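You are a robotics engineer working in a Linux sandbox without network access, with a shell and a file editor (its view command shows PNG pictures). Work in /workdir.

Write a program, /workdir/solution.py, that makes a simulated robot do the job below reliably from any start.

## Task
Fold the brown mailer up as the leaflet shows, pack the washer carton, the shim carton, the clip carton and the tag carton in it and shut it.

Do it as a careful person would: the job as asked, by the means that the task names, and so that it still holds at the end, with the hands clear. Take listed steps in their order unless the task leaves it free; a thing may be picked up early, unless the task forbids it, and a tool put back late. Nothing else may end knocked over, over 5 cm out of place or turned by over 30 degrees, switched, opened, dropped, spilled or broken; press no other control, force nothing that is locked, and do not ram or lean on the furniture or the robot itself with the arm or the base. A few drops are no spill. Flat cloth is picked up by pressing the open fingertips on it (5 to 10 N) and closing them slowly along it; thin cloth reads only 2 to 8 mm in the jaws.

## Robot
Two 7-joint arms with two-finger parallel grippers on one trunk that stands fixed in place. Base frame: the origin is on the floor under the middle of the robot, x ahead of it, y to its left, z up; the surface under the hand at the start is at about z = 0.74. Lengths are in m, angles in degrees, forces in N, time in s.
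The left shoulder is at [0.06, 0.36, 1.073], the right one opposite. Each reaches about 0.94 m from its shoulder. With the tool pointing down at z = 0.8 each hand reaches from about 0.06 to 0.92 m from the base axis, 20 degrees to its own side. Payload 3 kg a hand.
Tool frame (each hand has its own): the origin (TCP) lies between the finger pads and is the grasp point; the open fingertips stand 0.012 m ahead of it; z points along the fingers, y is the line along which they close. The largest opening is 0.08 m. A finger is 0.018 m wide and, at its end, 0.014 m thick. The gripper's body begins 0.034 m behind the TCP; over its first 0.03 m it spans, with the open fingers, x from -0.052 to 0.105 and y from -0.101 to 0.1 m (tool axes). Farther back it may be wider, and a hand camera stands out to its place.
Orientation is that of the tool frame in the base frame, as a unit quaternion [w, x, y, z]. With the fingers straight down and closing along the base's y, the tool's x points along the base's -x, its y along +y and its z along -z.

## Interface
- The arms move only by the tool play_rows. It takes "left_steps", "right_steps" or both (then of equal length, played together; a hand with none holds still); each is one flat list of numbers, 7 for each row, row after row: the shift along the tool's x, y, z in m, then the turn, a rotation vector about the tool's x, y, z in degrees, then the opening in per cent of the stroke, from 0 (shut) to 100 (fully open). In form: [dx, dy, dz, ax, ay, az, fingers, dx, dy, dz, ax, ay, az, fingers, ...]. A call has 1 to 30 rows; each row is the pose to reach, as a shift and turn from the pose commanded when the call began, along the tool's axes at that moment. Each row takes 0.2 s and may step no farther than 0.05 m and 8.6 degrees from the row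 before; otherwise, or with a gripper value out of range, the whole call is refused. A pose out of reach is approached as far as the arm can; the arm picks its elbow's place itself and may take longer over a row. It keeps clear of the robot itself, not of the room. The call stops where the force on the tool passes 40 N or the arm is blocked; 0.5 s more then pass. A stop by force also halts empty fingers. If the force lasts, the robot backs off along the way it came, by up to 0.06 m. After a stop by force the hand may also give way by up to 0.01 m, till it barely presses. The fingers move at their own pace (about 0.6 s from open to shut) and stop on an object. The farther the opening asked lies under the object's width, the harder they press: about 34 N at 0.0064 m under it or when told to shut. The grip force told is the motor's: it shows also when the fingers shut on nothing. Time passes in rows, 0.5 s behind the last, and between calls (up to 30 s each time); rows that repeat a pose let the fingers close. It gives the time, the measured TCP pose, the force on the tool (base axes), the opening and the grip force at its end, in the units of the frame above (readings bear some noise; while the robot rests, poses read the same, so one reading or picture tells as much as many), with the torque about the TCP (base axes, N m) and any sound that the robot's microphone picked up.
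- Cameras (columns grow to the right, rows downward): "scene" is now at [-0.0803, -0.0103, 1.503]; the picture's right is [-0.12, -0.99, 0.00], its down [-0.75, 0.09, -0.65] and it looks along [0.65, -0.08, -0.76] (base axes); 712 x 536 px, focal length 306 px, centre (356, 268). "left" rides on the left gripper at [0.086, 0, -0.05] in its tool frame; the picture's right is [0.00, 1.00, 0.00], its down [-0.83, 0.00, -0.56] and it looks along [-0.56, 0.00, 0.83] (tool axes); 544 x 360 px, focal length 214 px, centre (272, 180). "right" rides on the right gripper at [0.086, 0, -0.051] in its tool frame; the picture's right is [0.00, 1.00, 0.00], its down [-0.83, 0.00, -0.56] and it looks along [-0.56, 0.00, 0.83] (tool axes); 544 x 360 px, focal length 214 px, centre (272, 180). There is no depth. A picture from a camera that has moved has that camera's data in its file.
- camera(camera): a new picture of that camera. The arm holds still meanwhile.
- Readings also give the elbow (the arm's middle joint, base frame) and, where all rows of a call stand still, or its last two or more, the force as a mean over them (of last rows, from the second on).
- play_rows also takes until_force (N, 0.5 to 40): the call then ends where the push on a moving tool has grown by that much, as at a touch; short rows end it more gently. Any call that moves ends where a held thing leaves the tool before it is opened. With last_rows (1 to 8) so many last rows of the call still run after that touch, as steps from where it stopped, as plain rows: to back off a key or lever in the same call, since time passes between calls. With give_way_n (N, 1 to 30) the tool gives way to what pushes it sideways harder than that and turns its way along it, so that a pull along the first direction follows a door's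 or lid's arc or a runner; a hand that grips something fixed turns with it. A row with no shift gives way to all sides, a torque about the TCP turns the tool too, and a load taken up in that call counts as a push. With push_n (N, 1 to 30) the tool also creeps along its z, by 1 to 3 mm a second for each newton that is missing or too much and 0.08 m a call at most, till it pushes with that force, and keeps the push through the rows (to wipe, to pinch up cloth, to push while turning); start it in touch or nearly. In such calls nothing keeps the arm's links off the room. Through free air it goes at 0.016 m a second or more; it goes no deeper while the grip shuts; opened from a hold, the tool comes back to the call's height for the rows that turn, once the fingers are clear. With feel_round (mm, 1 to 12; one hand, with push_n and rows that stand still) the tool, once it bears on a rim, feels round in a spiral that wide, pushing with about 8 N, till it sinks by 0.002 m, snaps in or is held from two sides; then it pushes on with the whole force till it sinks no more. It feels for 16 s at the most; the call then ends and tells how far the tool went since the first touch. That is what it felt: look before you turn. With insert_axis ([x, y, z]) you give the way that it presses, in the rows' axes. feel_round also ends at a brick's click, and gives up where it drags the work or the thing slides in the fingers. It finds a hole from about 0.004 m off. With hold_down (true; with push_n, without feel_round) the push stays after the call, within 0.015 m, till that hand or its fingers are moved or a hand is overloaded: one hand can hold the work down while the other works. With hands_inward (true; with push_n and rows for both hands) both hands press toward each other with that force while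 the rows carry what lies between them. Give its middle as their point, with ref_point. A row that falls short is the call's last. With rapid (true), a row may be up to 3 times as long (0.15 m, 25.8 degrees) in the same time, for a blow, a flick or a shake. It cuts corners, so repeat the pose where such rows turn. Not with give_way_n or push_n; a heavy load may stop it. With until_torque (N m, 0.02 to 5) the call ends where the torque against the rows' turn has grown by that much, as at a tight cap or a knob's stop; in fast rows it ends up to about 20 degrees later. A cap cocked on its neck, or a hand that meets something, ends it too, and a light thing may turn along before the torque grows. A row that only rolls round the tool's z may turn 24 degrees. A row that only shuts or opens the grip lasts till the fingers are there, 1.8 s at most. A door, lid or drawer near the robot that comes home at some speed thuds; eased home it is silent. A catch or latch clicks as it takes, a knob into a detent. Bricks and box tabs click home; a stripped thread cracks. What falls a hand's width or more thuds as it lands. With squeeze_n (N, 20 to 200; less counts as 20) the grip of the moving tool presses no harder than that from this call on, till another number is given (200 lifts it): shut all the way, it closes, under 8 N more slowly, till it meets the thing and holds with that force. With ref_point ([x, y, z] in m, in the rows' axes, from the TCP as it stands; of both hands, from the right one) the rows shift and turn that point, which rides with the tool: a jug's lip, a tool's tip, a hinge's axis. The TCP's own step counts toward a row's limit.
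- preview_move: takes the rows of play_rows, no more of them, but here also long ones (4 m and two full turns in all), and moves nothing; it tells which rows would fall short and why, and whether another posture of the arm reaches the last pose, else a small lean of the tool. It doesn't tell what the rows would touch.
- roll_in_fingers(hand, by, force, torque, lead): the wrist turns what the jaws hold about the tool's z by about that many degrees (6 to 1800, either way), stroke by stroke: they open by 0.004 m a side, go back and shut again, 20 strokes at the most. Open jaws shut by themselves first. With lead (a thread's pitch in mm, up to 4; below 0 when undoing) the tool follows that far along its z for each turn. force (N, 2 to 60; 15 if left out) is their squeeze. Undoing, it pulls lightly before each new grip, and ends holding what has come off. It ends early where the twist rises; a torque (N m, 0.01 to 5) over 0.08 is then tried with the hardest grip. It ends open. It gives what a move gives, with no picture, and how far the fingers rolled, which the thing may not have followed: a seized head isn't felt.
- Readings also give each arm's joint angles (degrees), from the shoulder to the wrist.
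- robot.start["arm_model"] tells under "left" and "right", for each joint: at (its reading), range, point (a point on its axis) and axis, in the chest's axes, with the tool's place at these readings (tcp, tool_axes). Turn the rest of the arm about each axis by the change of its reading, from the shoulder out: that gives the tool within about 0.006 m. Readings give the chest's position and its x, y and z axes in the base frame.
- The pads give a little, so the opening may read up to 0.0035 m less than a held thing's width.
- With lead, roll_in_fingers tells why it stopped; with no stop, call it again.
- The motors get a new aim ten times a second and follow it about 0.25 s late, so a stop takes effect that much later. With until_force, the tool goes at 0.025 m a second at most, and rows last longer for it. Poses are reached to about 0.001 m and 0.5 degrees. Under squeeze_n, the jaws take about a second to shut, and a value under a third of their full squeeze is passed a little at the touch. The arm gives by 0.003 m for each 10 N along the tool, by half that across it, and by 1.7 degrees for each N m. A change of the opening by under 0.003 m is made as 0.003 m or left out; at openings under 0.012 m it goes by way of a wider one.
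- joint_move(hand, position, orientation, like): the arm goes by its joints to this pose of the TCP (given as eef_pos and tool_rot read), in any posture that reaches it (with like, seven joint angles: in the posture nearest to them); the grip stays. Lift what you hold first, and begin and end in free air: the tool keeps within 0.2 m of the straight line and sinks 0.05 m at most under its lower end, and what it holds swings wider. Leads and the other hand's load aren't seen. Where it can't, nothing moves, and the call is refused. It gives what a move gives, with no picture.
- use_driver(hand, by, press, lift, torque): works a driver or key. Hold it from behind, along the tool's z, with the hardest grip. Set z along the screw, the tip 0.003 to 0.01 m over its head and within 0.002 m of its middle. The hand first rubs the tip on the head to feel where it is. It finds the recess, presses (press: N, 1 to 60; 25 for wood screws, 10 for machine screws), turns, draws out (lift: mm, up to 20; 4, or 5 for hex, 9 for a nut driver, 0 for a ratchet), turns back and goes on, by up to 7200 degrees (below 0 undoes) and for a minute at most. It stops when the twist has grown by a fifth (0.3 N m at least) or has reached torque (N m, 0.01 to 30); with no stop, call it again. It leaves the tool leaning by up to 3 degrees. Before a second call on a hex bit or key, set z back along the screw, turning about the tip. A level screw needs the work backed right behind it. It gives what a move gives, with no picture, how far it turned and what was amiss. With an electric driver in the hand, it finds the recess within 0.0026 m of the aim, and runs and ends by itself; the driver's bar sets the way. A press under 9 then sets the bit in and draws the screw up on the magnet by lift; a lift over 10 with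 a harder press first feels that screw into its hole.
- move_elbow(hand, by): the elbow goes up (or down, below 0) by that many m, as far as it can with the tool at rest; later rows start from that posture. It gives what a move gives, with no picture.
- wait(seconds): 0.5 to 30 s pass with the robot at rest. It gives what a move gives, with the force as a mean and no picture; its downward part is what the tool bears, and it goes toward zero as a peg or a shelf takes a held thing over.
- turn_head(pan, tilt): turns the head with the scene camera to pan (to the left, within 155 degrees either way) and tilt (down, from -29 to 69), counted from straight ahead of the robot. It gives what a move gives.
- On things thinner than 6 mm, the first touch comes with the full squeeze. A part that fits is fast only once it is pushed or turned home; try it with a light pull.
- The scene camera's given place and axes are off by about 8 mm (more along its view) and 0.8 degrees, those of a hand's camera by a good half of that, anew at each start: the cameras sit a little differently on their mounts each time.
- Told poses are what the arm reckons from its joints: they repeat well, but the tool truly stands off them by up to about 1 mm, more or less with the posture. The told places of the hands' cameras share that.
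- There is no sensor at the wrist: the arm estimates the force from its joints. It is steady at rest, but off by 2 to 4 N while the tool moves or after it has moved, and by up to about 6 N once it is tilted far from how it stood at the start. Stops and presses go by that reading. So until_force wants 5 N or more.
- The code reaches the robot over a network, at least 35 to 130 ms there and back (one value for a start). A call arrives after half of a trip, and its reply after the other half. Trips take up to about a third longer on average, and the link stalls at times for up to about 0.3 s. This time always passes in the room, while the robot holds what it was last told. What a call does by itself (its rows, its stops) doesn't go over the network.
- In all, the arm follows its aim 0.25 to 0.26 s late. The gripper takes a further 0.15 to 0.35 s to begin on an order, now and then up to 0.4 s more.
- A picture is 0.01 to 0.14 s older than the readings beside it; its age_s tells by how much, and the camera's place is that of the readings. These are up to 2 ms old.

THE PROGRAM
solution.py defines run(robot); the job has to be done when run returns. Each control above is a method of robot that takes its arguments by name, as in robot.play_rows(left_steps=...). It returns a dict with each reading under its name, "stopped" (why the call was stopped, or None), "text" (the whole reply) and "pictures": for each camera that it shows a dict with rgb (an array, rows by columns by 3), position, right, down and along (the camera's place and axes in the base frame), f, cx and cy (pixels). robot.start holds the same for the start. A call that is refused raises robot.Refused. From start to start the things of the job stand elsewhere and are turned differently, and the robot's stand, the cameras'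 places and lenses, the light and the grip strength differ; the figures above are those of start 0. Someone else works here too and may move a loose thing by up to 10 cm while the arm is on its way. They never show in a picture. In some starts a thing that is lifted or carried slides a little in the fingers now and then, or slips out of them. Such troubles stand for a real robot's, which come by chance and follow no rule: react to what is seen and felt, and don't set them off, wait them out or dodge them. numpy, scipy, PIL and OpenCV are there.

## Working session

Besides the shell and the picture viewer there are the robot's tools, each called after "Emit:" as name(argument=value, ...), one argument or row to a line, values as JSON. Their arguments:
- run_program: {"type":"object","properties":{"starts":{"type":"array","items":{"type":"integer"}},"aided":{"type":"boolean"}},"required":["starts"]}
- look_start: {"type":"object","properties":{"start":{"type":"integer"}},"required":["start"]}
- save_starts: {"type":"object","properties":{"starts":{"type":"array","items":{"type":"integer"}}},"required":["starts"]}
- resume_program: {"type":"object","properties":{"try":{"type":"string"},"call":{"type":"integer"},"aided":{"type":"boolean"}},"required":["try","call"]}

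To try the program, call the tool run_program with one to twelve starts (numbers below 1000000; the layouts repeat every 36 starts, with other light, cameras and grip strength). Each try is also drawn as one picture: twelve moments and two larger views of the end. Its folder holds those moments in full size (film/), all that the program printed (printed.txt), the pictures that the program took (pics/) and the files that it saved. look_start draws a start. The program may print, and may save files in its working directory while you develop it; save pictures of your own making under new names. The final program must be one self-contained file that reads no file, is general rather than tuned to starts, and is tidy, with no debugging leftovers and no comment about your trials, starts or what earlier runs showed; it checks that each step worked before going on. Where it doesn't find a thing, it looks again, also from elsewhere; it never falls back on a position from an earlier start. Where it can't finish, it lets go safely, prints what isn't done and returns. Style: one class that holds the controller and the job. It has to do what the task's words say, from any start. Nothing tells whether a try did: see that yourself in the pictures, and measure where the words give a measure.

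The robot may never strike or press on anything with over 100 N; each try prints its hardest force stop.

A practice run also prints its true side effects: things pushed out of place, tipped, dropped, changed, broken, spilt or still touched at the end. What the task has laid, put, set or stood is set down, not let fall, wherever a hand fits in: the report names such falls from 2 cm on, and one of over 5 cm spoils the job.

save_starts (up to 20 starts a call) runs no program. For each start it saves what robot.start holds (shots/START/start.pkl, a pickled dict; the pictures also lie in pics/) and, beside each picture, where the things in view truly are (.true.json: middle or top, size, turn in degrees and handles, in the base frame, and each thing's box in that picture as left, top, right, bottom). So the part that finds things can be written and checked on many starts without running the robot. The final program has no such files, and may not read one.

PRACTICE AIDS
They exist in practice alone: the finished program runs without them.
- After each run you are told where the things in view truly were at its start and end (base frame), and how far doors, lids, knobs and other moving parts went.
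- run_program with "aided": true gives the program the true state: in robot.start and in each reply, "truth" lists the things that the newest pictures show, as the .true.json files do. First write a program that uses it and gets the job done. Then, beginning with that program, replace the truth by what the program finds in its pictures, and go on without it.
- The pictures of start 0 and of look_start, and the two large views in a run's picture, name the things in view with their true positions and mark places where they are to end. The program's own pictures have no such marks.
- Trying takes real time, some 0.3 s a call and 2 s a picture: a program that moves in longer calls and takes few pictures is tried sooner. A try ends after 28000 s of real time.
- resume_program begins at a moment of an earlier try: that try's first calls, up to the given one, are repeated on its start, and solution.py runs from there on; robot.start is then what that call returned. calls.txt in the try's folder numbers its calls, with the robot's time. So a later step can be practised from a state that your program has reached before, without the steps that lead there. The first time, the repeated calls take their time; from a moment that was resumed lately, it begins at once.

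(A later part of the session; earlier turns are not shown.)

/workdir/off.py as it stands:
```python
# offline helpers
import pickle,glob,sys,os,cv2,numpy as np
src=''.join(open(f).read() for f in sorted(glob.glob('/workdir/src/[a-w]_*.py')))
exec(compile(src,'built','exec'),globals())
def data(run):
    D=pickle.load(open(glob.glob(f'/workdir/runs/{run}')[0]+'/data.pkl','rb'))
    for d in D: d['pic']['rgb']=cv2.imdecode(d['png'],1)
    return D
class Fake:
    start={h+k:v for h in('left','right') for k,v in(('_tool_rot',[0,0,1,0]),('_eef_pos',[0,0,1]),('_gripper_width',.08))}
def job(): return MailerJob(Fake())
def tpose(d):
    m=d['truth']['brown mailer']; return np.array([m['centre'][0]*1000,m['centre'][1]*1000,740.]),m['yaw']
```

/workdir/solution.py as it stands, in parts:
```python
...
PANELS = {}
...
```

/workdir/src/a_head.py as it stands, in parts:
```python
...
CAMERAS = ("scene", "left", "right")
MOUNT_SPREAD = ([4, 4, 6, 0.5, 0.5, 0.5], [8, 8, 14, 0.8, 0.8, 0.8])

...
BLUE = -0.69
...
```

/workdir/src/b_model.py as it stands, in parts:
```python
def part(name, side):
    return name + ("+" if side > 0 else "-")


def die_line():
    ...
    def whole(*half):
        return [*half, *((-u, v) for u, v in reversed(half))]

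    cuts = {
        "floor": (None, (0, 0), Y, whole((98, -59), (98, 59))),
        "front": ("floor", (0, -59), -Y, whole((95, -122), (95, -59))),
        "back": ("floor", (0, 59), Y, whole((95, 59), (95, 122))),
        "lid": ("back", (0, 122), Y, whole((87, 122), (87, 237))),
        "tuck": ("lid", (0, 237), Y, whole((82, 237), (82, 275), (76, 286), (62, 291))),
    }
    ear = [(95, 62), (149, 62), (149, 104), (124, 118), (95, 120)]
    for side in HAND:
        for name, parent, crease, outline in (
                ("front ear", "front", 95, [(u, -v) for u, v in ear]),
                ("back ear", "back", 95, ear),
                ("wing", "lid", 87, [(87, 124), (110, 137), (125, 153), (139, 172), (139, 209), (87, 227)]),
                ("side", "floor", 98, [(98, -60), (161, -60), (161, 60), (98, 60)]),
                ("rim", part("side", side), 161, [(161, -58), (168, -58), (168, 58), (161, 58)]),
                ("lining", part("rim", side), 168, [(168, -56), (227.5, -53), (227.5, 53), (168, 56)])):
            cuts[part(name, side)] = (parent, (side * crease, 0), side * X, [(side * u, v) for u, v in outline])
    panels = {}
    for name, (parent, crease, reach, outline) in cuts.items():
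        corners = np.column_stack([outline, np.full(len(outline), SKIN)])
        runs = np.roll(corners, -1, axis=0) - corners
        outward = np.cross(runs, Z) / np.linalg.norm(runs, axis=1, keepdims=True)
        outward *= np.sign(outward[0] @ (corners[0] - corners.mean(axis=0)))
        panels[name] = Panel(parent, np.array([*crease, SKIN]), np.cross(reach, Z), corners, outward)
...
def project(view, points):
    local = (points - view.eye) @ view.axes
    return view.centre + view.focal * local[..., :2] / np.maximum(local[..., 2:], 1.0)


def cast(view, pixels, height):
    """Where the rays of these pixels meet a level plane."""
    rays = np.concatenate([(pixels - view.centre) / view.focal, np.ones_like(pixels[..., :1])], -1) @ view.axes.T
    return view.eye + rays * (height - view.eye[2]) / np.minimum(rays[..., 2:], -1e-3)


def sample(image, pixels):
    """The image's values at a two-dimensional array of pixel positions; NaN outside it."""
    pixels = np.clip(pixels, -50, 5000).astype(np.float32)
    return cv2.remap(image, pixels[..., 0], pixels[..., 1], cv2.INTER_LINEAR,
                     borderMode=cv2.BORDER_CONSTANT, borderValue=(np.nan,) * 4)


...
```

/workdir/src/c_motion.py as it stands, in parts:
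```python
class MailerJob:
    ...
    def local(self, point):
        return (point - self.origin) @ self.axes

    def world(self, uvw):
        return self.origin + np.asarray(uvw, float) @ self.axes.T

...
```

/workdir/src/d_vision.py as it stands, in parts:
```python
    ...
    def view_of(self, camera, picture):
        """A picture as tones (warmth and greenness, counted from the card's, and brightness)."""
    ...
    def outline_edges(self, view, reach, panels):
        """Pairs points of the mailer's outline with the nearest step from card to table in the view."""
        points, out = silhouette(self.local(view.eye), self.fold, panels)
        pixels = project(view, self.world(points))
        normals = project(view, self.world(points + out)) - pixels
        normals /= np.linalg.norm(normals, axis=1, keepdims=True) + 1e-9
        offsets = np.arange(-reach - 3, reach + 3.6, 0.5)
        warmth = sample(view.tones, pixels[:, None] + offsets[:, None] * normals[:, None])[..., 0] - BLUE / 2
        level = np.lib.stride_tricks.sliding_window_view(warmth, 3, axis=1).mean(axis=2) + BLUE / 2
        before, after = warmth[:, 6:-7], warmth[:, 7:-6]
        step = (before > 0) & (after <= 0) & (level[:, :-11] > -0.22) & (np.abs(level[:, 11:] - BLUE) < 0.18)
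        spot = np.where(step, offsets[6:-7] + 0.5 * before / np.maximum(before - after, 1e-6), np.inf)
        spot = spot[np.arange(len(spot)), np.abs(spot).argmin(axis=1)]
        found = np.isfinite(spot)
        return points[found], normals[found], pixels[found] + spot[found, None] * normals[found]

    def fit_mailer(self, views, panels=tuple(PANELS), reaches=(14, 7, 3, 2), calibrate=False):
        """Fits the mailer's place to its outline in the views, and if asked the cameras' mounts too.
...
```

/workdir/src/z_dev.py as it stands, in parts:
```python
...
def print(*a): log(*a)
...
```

```bash
cd /workdir && python3 - <<'E'
from off import *
R={}
for run in ('050_start1','050_start12'):
  D=data(run); j=job(); o,y=tpose(D[0]); j.origin,j.yaw=o+[8,-7,0],y+2
  n=j.fit_mailer([j.view_of(d['cam'],d['pic']) for d in D[:7]],calibrate=True)
  for d in D[1:7]:
    v=j.view_of(d['cam'],d['pic']); P,N,T=j.outline_edges(v,4,PANELS)
    q=j.local(cast(v,T,0*T[:,:1]+j.world(P)[:,2:]))
    for p,r in zip(P,q-P): R.setdefault((abs(round(p[0])),round(p[1])),[]).append([r[0]*np.sign(p[0]),r[1]])
    res=np.sum((T-project(v,j.world(P)))*N,1); rad=(T-v.centre); rr=np.linalg.norm(rad,axis=1); c=np.sum(rad*N,1)/rr
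    A=np.column_stack([np.ones(len(c)),c*rr/214,c*(rr/214)**3]); print(d['cam'],d['tag'],'rms',np.round(res.std(),2),np.round(np.linalg.lstsq(A,res,rcond=None)[0],2),int(rr.max()))
print(' '.join(f"{k}:{np.round(np.median(R[k],0),1).tolist()}".replace(' ','') for k in sorted(R,key=lambda k:(k[1]//20,k[0])) if len(R[k])>5 and np.linalg.norm(np.median(R[k],0))>.75))
E
```

```text
left A rms 0.66 [ 0.36 -0.2  -0.19] 208
left B rms 0.83 [ 0.65 -3.39  6.71] 177
left C rms 0.96 [ 1.04 -3.4   2.57] 228
right A rms 0.68 [ 0.67 -1.82  1.83] 220
right B rms 0.79 [ 0.73 -3.59  6.7 ] 181
right C rms 1.13 [ 1.43 -4.81  3.92] 200
left A rms 0.65 [ 0.65 -2.51  3.49] 209
left B rms 0.73 [ 0.68 -2.81  4.3 ] 207
left C rms 0.74 [ 0.42 -0.58 -0.17] 221
right A rms 0.66 [ 0.4  -0.06 -0.37] 195
right B rms 0.91 [ 0.55 -1.8   1.98] 168
right C rms 1.29 [ 1.25 -2.32 -0.09] 241
(151,-60):[0.0,-1.0] (164,-58):[0.0,1.4] (228,-39):[2.4,0.0] (228,-34):[2.7,0.0] (228,-29):[2.7,0.0] (228,-24):[2.6,0.1] (228,-19):[0.9,0.0] (228,19):[1.1,0.1] (228,24):[2.4,0.2] (228,29):[2.5,0.2] (228,34):[2.7,0.3] (228,39):[2.3,0.2] (164,58):[-0.2,-1.8] (98,130):[2.3,-3.8] (100,120):[-0.1,-1.0] (102,133):[1.9,-3.8] (106,135):[1.7,-3.6] (113,140):[2.6,-2.4] (116,143):[2.6,-2.5] (119,147):[2.5,-2.4] (122,150):[2.2,-2.2] (128,157):[2.2,-1.6] (131,161):[2.0,-1.5] (133,164):[1.7,-1.2] (136,168):[1.3,-0.9] (139,177):[0.9,0.1] (139,181):[1.0,0.1] (139,186):[0.9,0.1] (139,190):[1.0,0.1] (139,195):[1.0,0.1] (113,218):[0.3,1.0] (117,216):[0.3,1.0] (122,215):[0.2,0.9] (126,214):[0.2,0.8] (139,200):[0.9,0.1] (139,204):[0.8,0.1] (87,227):[2.0,0.5] (91,226):[0.3,1.0] (96,224):[0.2,0.9] (100,222):[0.3,0.9] (104,221):[0.3,0.9] (109,220):[0.3,1.0] (80,279):[-0.6,-0.6] (78,282):[-0.7,-0.8]
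```

```bash
cd /workdir && cat > t8.py <<'E'
from off import *
acc=[]
u,v=np.meshgrid(np.arange(40,245,.25),np.arange(300,-130,-.25))
for run in ('050_start1','050_start12'):
  D=data(run); j=job(); o,y=tpose(D[0]); j.origin,j.yaw=o+[8,-7,0],y+2
  n=j.fit_mailer([j.view_of(d['cam'],d['pic']) for d in D[:7]],calibrate=True); print(n,np.round(j.origin-o,1),round(j.yaw-y,2),{k:np.round(v,2).tolist() for k,v in j.mount.items()})
  for d in D[1:7]:
    w=j.view_of(d['cam'],d['pic'])
    for s in (1,-1):
      t=sample(w.tones,project(w,j.world(np.dstack([s*u,v,0*u+1.5]))))[...,0]
      acc.append(t)
    P,N,T=j.outline_edges(w,3,PANELS); res=np.sum((T-project(w,j.world(P)))*N,1); rad=(T-w.centre); rr=np.linalg.norm(rad,axis=1); c=np.sum(rad*N,1)/rr
    A=np.column_stack([np.ones(len(c)),c*rr/214,c*(rr/214)**3]); print(d['cam'],d['tag'],'rms',np.round(res.std(),2),np.round(np.linalg.lstsq(A,res,rcond=None)[0],2),int(rr.max()))
m=np.nanmedian(acc,0); im=np.dstack([np.clip((m+.8)*280,0,255)]*3).astype(np.uint8)
for k,p in PANELS.items(): cv2.polylines(im,[np.round(np.column_stack([(p.corners[:,0]-40)*4,(300-p.corners[:,1])*4])).astype(np.int32)],True,(0,0,255),1)
for x in range(50,245,10): cv2.line(im,((x-40)*4,0),((x-40)*4,8 if x%50 else 20),(0,255,0))
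for y in range(-120,300,10): cv2.line(im,(0,(300-y)*4),(8 if y%50 else 20,(300-y)*4),(0,255,0))
cv2.imwrite('m1.png',np.rot90(im))
cs=max(cv2.findContours((m>BLUE/2).astype(np.uint8),cv2.RETR_EXTERNAL,cv2.CHAIN_APPROX_NONE)[0],key=len)
print([(40+x/4,300-y/4) for x,y in cv2.approxPolyDP(cs,2.0,True)[:,0].tolist()])
E
python3 t8.py 2>&1 | grep -v Warn
```

```text
[267, 248, 249, 159, 242, 250, 118] [0.9 0.8 0. ] 0.09 {'scene': [5.38, 1.6, 32.41, 0.27, -0.02, 0.47], 'left': [1.91, -2.42, -0.78, -0.07, 0.07, 0.0], 'right': [-1.68, 2.41, -4.78, 0.29, 0.36, -0.05]}
left A rms 0.66 [ 0.36 -0.2  -0.19] 208
left B rms 0.83 [ 0.65 -3.39  6.71] 177
left C rms 0.94 [ 0.99 -3.29  2.52] 228
right A rms 0.68 [ 0.67 -1.82  1.83] 220
right B rms 0.79 [ 0.73 -3.59  6.7 ] 181
right C rms 1.04 [ 1.33 -4.47  3.64] 200
[299, 270, 273, 121, 264, 266, 118] [-0.4 -1.7  0. ] -0.13 {'scene': [-8.7, -2.71, 14.97, -0.43, 0.21, 0.14], 'left': [-0.86, 2.25, 0.0, 0.57, -0.06, 0.2], 'right': [3.06, 3.39, 5.69, 0.6, 0.22, -0.09]}
left A rms 0.59 [ 0.64 -2.3   2.9 ] 209
left B rms 0.65 [ 0.66 -2.44  3.38] 207
left C rms 0.74 [ 0.42 -0.58 -0.17] 221
right A rms 0.66 [ 0.4  -0.06 -0.37] 195
right B rms 0.85 [ 0.49 -1.42  1.39] 168
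right C rms 1.08 [ 0.95 -1.04 -1.  ] 241
[(40.0, 292.5), (40.0, -122.5), (91.25, -122.25), (98.0, -120.25), (120.25, -119.0), (127.75, -116.5), (145.0, -107.0), (149.5, -103.25), (150.25, -100.0), (149.5, -96.75), (149.5, -67.5), (148.0, -63.0), (148.75, -61.5), (158.75, -60.5), (163.0, -57.25), (165.75, -56.5), (225.25, -53.75), (227.0, -52.75), (228.5, -49.75), (229.0, -43.75), (231.25, -38.0), (231.0, -23.0), (228.5, -16.0), (228.25, 16.0), (231.0, 24.25), (230.75, 39.25), (228.25, 45.25), (228.0, 51.0), (225.0, 53.5), (190.75, 55.75), (165.25, 56.5), (162.5, 57.5), (158.5, 60.5), (149.0, 61.75), (148.0, 63.75), (149.5, 67.75), (149.5, 98.5), (148.0, 104.0), (132.25, 113.5), (124.75, 117.0), (120.25, 118.0), (99.25, 119.5), (96.0, 121.25), (95.75, 122.75), (98.25, 125.25), (107.25, 130.25), (118.25, 140.0), (130.5, 155.0), (138.25, 167.5), (140.5, 173.25), (141.0, 182.75), (140.25, 207.75), (138.0, 210.75), (117.25, 219.0), (94.25, 226.25), (91.25, 227.75), (88.5, 230.75), (84.0, 237.5), (82.75, 241.0), (82.75, 265.5), (82.0, 273.5), (80.0, 278.75), (80.25, 279.75), (77.75, 283.75), (74.75, 286.75), (69.25, 290.0), (61.5, 292.25)]
```

View /workdir/m1.png

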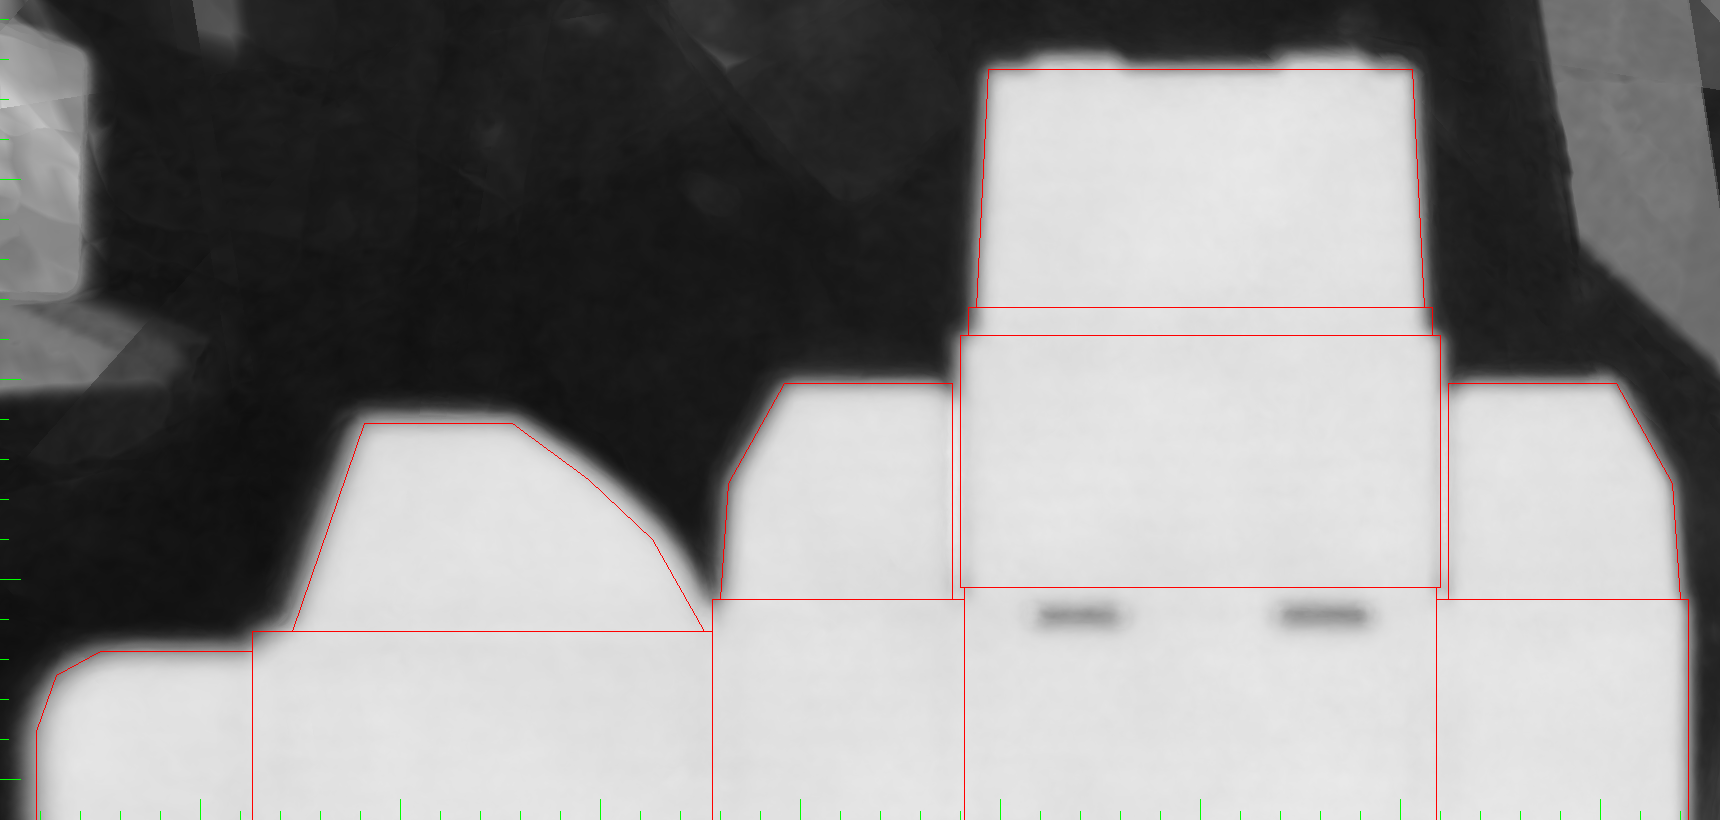

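```bash
cd /workdir && python3 - <<'E'
p='/workdir/src/b_model.py'; s=open(p).read()
s=s.replace("whole((82, 237), (82, 275), (76, 286), (62, 291))","whole((82, 237), (82, 272), (79, 281), (72, 288), (62, 291.5))")
s=s.replace("ear = [(95, 62), (149, 62), (149, 104), (124, 118), (95, 120)]","""ear = [(95, 62), (148.5, 62), (148.5, 103), (123, 117.5), (95, 119.5)]
    wing = [(87, 123), (97, 125.5), (107, 131), (118, 141), (130, 155.5), (139.5, 171.5), (139.5, 209.5), (87, 228)]
    tab = [(227.5, 20), (230, 22), (230, 40), (227.5, 42)]""")
s=s.replace('[(87, 124), (110, 137), (125, 153), (139, 172), (139, 209), (87, 227)]','wing')
s=s.replace("[(161, -58), (168, -58), (168, 58), (161, 58)]","[(161, -56), (168, -56), (168, 56), (161, 56)]")
s=s.replace("(227.5, 53), (168, 56)])):","""(227.5, 53), (168, 56)]),
                ("front tab", part("lining", side), 227.5, [(u, -v) for u, v in tab]),
                ("back tab", part("lining", side), 227.5, tab)):""")
open(p,'w').write(s)
E
python3 t8.py 2>&1 | grep -v Warn | head -16 | cut -c1-250; python3 - <<'E'
from off import *
# straightness of the table's front edge
for run in ('050_start1','050_start12'):
  D=data(run); j=job()
  for d in D[:7]:
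    if d['tag']!='C': continue
    v=j.view_of(d['cam'],d['pic']); e=round((d['truth']['knurled nut']['centre'][0]-.138)*1000)
    ys=np.arange(-600,400,10.); xs=np.arange(e-25,e+25,.25)
    G=np.dstack([*np.meshgrid(xs,ys),np.full((len(ys),len(xs)),740.)]); t=sample(v.tones,project(v,G))[...,0]
    out=[]
    for y,r in zip(ys,t):
        if np.isfinite(r).all() and r[-40:].max()<-.5 and -.45<np.median(r[:50])<-.08: out.append((y,xs[np.nonzero(r>(np.median(r[:50])+np.median(r[-40:]))/2)[0][-1]]-e))
    out=np.array(out); k=np.polyfit(*out.T,1); print(d['cam'],out[0,0],out[-1,0],np.round(out[:,1]-np.polyval(k,out[:,0]),1)[::2].tolist())
E
```

```text
[274, 271, 279, 191, 265, 275, 160] [0.8 0.7 0. ] 0.01 {'scene': [3.61, 2.47, 32.54, 0.32, 0.09, 0.49], 'left': [1.51, -2.74, -0.58, -0.15, 0.13, 0.06], 'right': [-0.6, 1.94, -4.65, 0.22, 0.21, -0.04]}
left A rms 0.55 [ 0.26 -0.05 -0.41] 208
left B rms 0.3 [ 0.23 -1.02  1.65] 177
left C rms 0.5 [ 0.23 -0.54  0.36] 228
right A rms 0.56 [ 0.46 -1.3   1.32] 220
right B rms 0.3 [ 0.23 -0.74  1.05] 181
right C rms 0.73 [ 0.71 -1.46  0.39] 200
[302, 293, 298, 135, 287, 299, 127] [-0.6 -1.5  0. ] -0.15 {'scene': [-8.8, -1.0, 15.36, -0.34, 0.22, 0.15], 'left': [-0.58, 1.2, 0.45, 0.42, -0.1, 0.21], 'right': [4.34, 3.2, 5.44, 0.59, 0.05, -0.07]}
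left A rms 0.31 [ 0.23 -0.88  0.92] 209
left B rms 0.39 [ 0.3  -1.03  0.94] 207
left C rms 0.42 [ 0.34 -0.4  -0.33] 221
right A rms 0.38 [ 0.26 -0.41  0.6 ] 195
right B rms 0.52 [ 0.32 -0.67  0.2 ] 168
right C rms 0.91 [ 0.81 -0.78 -0.97] 241
[(40.25, 293.0), (40.0, -122.25), (91.25, -122.0), (97.0, -120.25), (120.5, -118.75), (126.0, -117.0), (146.25, -106.0), (149.5, -102.25), (149.5, -68.75), (148.0, -63.25), (148.5, -61.75), (150.0, -61.0), (158.5, -60.5), (164.5, -56.5), (223.5, -53.
left -350.0 310.0 [-1.5, -0.6, -0.6, -0.0, 0.0, 0.3, 0.6, 0.7, 1.0, 1.1, 0.9, 1.4, 1.0, 1.3, 1.6, -0.8, -1.3, -1.5, -1.7, -2.1]
right -440.0 260.0 [-1.5, -1.0, -0.7, -0.5, -0.2, 0.1, 0.3, 0.4, 0.6, 0.6, 0.4, 0.7, 1.5, 1.2, 1.5, 2.0, 0.8, -1.2, -1.2, -1.2, -1.6, -1.9]
left -220.0 390.0 [-1.5, -0.7, 0.1, -0.2, 0.4, 0.4, 0.4, 0.7, -0.0, -0.2, -0.2, -0.6, -0.5, 0.8, 0.1, 0.4, 0.4, 0.4, 0.2, 0.8, 0.8, 0.8, 0.3, 0.4, -2.1, -1.8]
right -310.0 390.0 [-2.6, -1.5, -0.5, -0.1, 0.3, 0.5, 0.5, 0.6, 0.3, -0.2, -0.1, -0.1, 0.1, -0.0, -0.3, 0.6, 0.5, 1.3, 0.8, 1.2, 1.1, 1.1, 1.0, 1.2, 1.6, 0.0, -1.8, -2.1, -1.9, -2.2]
```

```bash
cd /workdir && python3 - <<'E'
from off import *
for run in ('050_start1','050_start12'):
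  D=data(run); j=job()
  for d in D[:7]:
    if d['tag']!='C': continue
    g=d['pic']['rgb'].astype(float).mean(2)[:80]; out=[]
    for x in range(10,540,20):
        c=g[:,x-5:x+5].mean(1); k=np.diff(c); i=k.argmax()
        if 1<i<76 and k[i]>8: out.append((x,i+(k[i+1]-k[i-1])/2/(2*k[i]-k[i+1]-k[i-1])))
    out=np.array(out); print(d['cam'],np.round(out[:,1],1).tolist())
E
```

```text
left [22.9, 22.9, 22.9, 22.9, 22.9, 22.9, 22.9, 22.9, 23.0, 23.0, 23.0, 22.9, 22.9, 22.9, 23.0, 23.0, 23.0, 23.1, 23.0, 23.2, 23.2, 23.2, 23.2]
right [22.1, 22.6, 22.7, 22.7, 22.6, 22.7, 22.7, 22.8, 22.9, 22.9, 22.9, 22.9, 22.8, 22.8, 22.8, 22.8, 22.8, 22.8, 22.9, 22.9, 22.9, 22.9]
left [36.0, 8.9, 14.2, 27.1, 27.1, 8.2, 36.0, 5.7, 2.9, 20.0, 4.1, 25.3, 58.2, 15.2]
right [11.7, 24.8, 24.4, 6.7, 35.9, 5.5, 7.4, 5.0, 15.4, 45.3, 33.0]
```

```bash
cd /workdir && python3 - <<'E'
p='/workdir/src/d_vision.py'; s=open(p).read()
a=s.index("        warmth = sample"); b=s.index("        spot = spot[np.arange")
s=s[:a]+'''        warmth = sample(view.tones, pixels[:, None] + offsets[:, None] * normals[:, None])[..., 0]
        level = np.lib.stride_tricks.sliding_window_view(warmth, 3, axis=1).mean(axis=2)
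        inside, outside = level[:, :-11], level[:, 11:]
        middle = (np.minimum(inside, 0.1) + outside) / 2
        before, after = warmth[:, 6:-7] - middle, warmth[:, 7:-6] - middle
        step = (before > 0) & (after <= 0) & (inside > -0.22) & (np.abs(outside - BLUE) < 0.18)
        spot = np.where(step, offsets[6:-7] + 0.5 * before / np.maximum(before - after, 1e-6), np.inf)
'''+s[b:]
open(p,'w').write(s)
p='/workdir/src/a_head.py'; s=open(p).read()
s=s.replace("([4, 4, 6, 0.5, 0.5, 0.5], [8, 8, 14, 0.8, 0.8, 0.8])","([4, 4, 8, 0.5, 0.5, 0.5], [8, 8, 20, 0.8, 0.8, 0.8])")
open(p,'w').write(s)
E
python3 t8.py 2>&1 | grep -v Warn | head -14 | cut -c1-250; python3 - <<'E'
from off import *
tiles=[]
for run in ('050_start1','050_start12'):
  D=data(run); j=job(); row=[]
  for name in ('washer','shim','clip','tag'):
    c=np.array(D[0]['truth'][name+' carton']['centre'])*1000
    best=min((d for d in D[1:] if np.all(np.abs(project(j.view_of(d['cam'],d['pic']),c)-[272,180])<[235,140])),key=lambda d:np.linalg.norm(np.array(d['pic']['position'])*1000-c))
    v=j.view_of(best['cam'],best['pic']); x,y=project(v,c).astype(int)
    crop=lambda a:cv2.resize(a[max(y-36,0):y+36,max(x-36,0):x+36],(216,216),interpolation=cv2.INTER_NEAREST)
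    t=crop(v.tones); row.append(np.hstack([crop(best['pic']['rgb'])[...,::-1],np.dstack([np.clip(128+0*t[...,0],0,255),np.clip(128+t[...,1]*150,0,255),np.clip(128+t[...,0]*150,0,255)]).astype(np.uint8)]))
    d=np.linalg.norm(t[...,:2]-np.array(dict(clip=(.29,-.65),shim=(-.45,.65),tag=(.69,.6),washer=(.51,-.13))[name]),axis=2); m=d<.35
    print(name,best['cam'],best['tag'],m.sum()//9,np.round(np.percentile(t[m],[10,50,90],axis=0).T,2).tolist())
  tiles.append(np.hstack(row))
cv2.imwrite('m1.png',np.vstack(tiles))
E
```

```text
[277, 262, 279, 197, 267, 277, 166] [0.8 0.6 0. ] 0.04 {'scene': [2.54, 2.5, 35.82, 0.32, 0.16, 0.45], 'left': [1.42, -2.24, -0.24, -0.06, 0.13, 0.05], 'right': [-0.87, 1.99, -4.6, 0.23, 0.25, -0.05]}
left A rms 0.58 [ 0.39 -0.41 -0.21] 208
left B rms 0.31 [ 0.32 -1.32  2.07] 177
left C rms 0.51 [ 0.25 -0.83  0.47] 228
right A rms 0.55 [ 0.49 -1.11  0.99] 220
right B rms 0.29 [ 0.18 -0.85  1.41] 181
right C rms 0.75 [ 0.74 -1.61  0.52] 200
[303, 293, 298, 131, 288, 299, 130] [-0.6 -1.5  0. ] -0.18 {'scene': [-9.43, -0.69, 15.69, -0.32, 0.25, 0.17], 'left': [-0.46, 1.47, 0.79, 0.49, -0.12, 0.22], 'right': [4.32, 3.18, 5.38, 0.61, 0.06, -0.06]}
left A rms 0.33 [ 0.32 -1.09  1.  ] 209
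left B rms 0.41 [ 0.41 -1.32  1.06] 207
left C rms 0.51 [ 0.44 -0.62 -0.38] 222
right A rms 0.38 [0.18 0.01 0.13] 195
right B rms 0.5 [ 0.21 -0.67  0.73] 168
right C rms 0.86 [ 0.75 -0.99 -0.64] 241
washer left slid 1263 [[0.29, 0.57, 0.73], [-0.15, -0.04, 0.06], [3.62, 4.61, 4.9]]
shim left cage 453 [[-0.52, -0.46, -0.36], [0.41, 0.68, 0.8], [3.97, 4.45, 4.87]]
clip right cage 1507 [[0.2, 0.47, 0.54], [-0.78, -0.7, -0.56], [3.27, 3.75, 4.36]]
tag right cage 291 [[0.51, 0.76, 0.88], [0.47, 0.65, 0.78], [3.77, 3.93, 5.06]]
washer left slid 714 [[0.25, 0.52, 0.72], [-0.17, -0.07, 0.01], [3.49, 4.55, 4.81]]
shim left slid 640 [[-0.55, -0.47, -0.41], [0.43, 0.66, 0.8], [3.72, 4.03, 4.73]]
clip right slid 581 [[0.09, 0.42, 0.55], [-0.77, -0.68, -0.54], [3.5, 3.78, 4.56]]
tag right slid 917 [[0.58, 0.77, 0.91], [0.48, 0.65, 0.76], [3.96, 4.24, 5.11]]
```

View /workdir/m1.png

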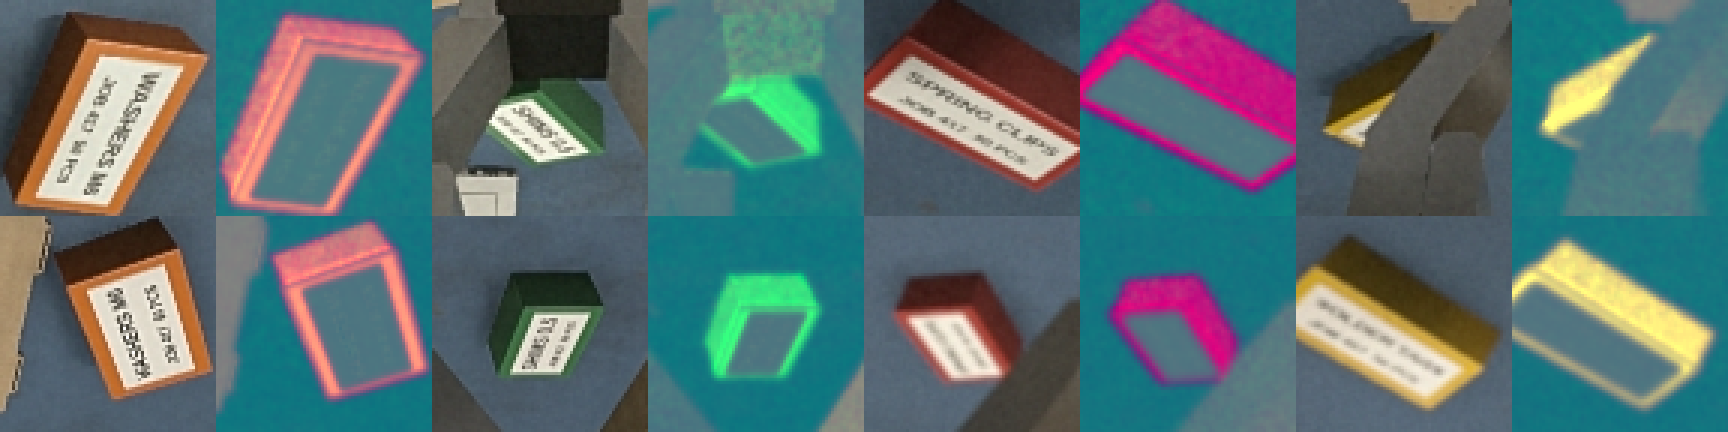

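```bash
cd /workdir && python3 - <<'E'
from off import *
ims=[]
for run in ('050_start1','050_start12'):
  D=data(run); j=job(); o,y=tpose(D[0]); j.origin,j.yaw=o+[8,-7,0],y+2
  j.fit_mailer([j.view_of(d['cam'],d['pic']) for d in D[:7]],calibrate=True); O,Yw=j.origin,j.yaw
  for d in D[1:7]:
    j.origin,j.yaw=O,Yw; v=j.view_of(d['cam'],d['pic']); P,N,T=j.outline_edges(v,3,PANELS); res=np.sum((T-project(v,j.world(P)))*N,1)
    if d['cam']=='right' and d['tag']=='C':
        im=cv2.resize(d['pic']['rgb'][...,::-1],None,fx=1.5,fy=1.5)
        for t,n,r in zip(T,N,res): cv2.line(im,tuple(((t+.5)*1.5).astype(int)),tuple(((t+.5)*1.5+n*r*10).astype(int)),(0,0,255) if r>0 else (0,255,0))
        ims.append(im)
    n=j.fit_mailer([v],reaches=(3,2)); P,N,T=j.outline_edges(v,3,PANELS); r2=np.sum((T-project(v,j.world(P)))*N,1)
    print(d['cam'],d['tag'],np.round(j.origin-o,1),round(j.yaw-y,2),round(res.std(),2),round(r2.std(),2),round(r2.mean(),2),d['pic'].get('age_s'))
cv2.imwrite('m1.png',np.hstack(ims))
E
```

```text
left A [1.5 0.6 0. ] -0.02 0.58 0.43 0.23 0.019
left B [0.8 1.  0. ] 0.05 0.31 0.26 0.03 0.042
left C [0.5 0.7 0. ] 0.01 0.51 0.5 -0.01 0.045
right A [1.4 0.5 0. ] 0.07 0.55 0.46 0.25 0.044
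right B [0.5 0.4 0. ] 0.08 0.29 0.26 0.04 0.037
right C [-0.4  0.1  0. ] 0.06 0.75 0.49 -0.01 0.023
left A [-0.6 -1.7  0. ] -0.13 0.33 0.3 0.04 0.033
left B [-0.2 -1.7  0. ] -0.13 0.41 0.34 0.06 0.047
left C [-1.5 -1.9  0. ] -0.16 0.51 0.32 -0.07 0.036
right A [-0.4 -1.1  0. ] -0.12 0.38 0.31 0.22 0.047
right B [ 0.  -1.1  0. ] -0.19 0.5 0.41 0.08 0.024
right C [-2.1 -2.   0. ] -0.18 0.86 0.43 -0.14 0.037
```

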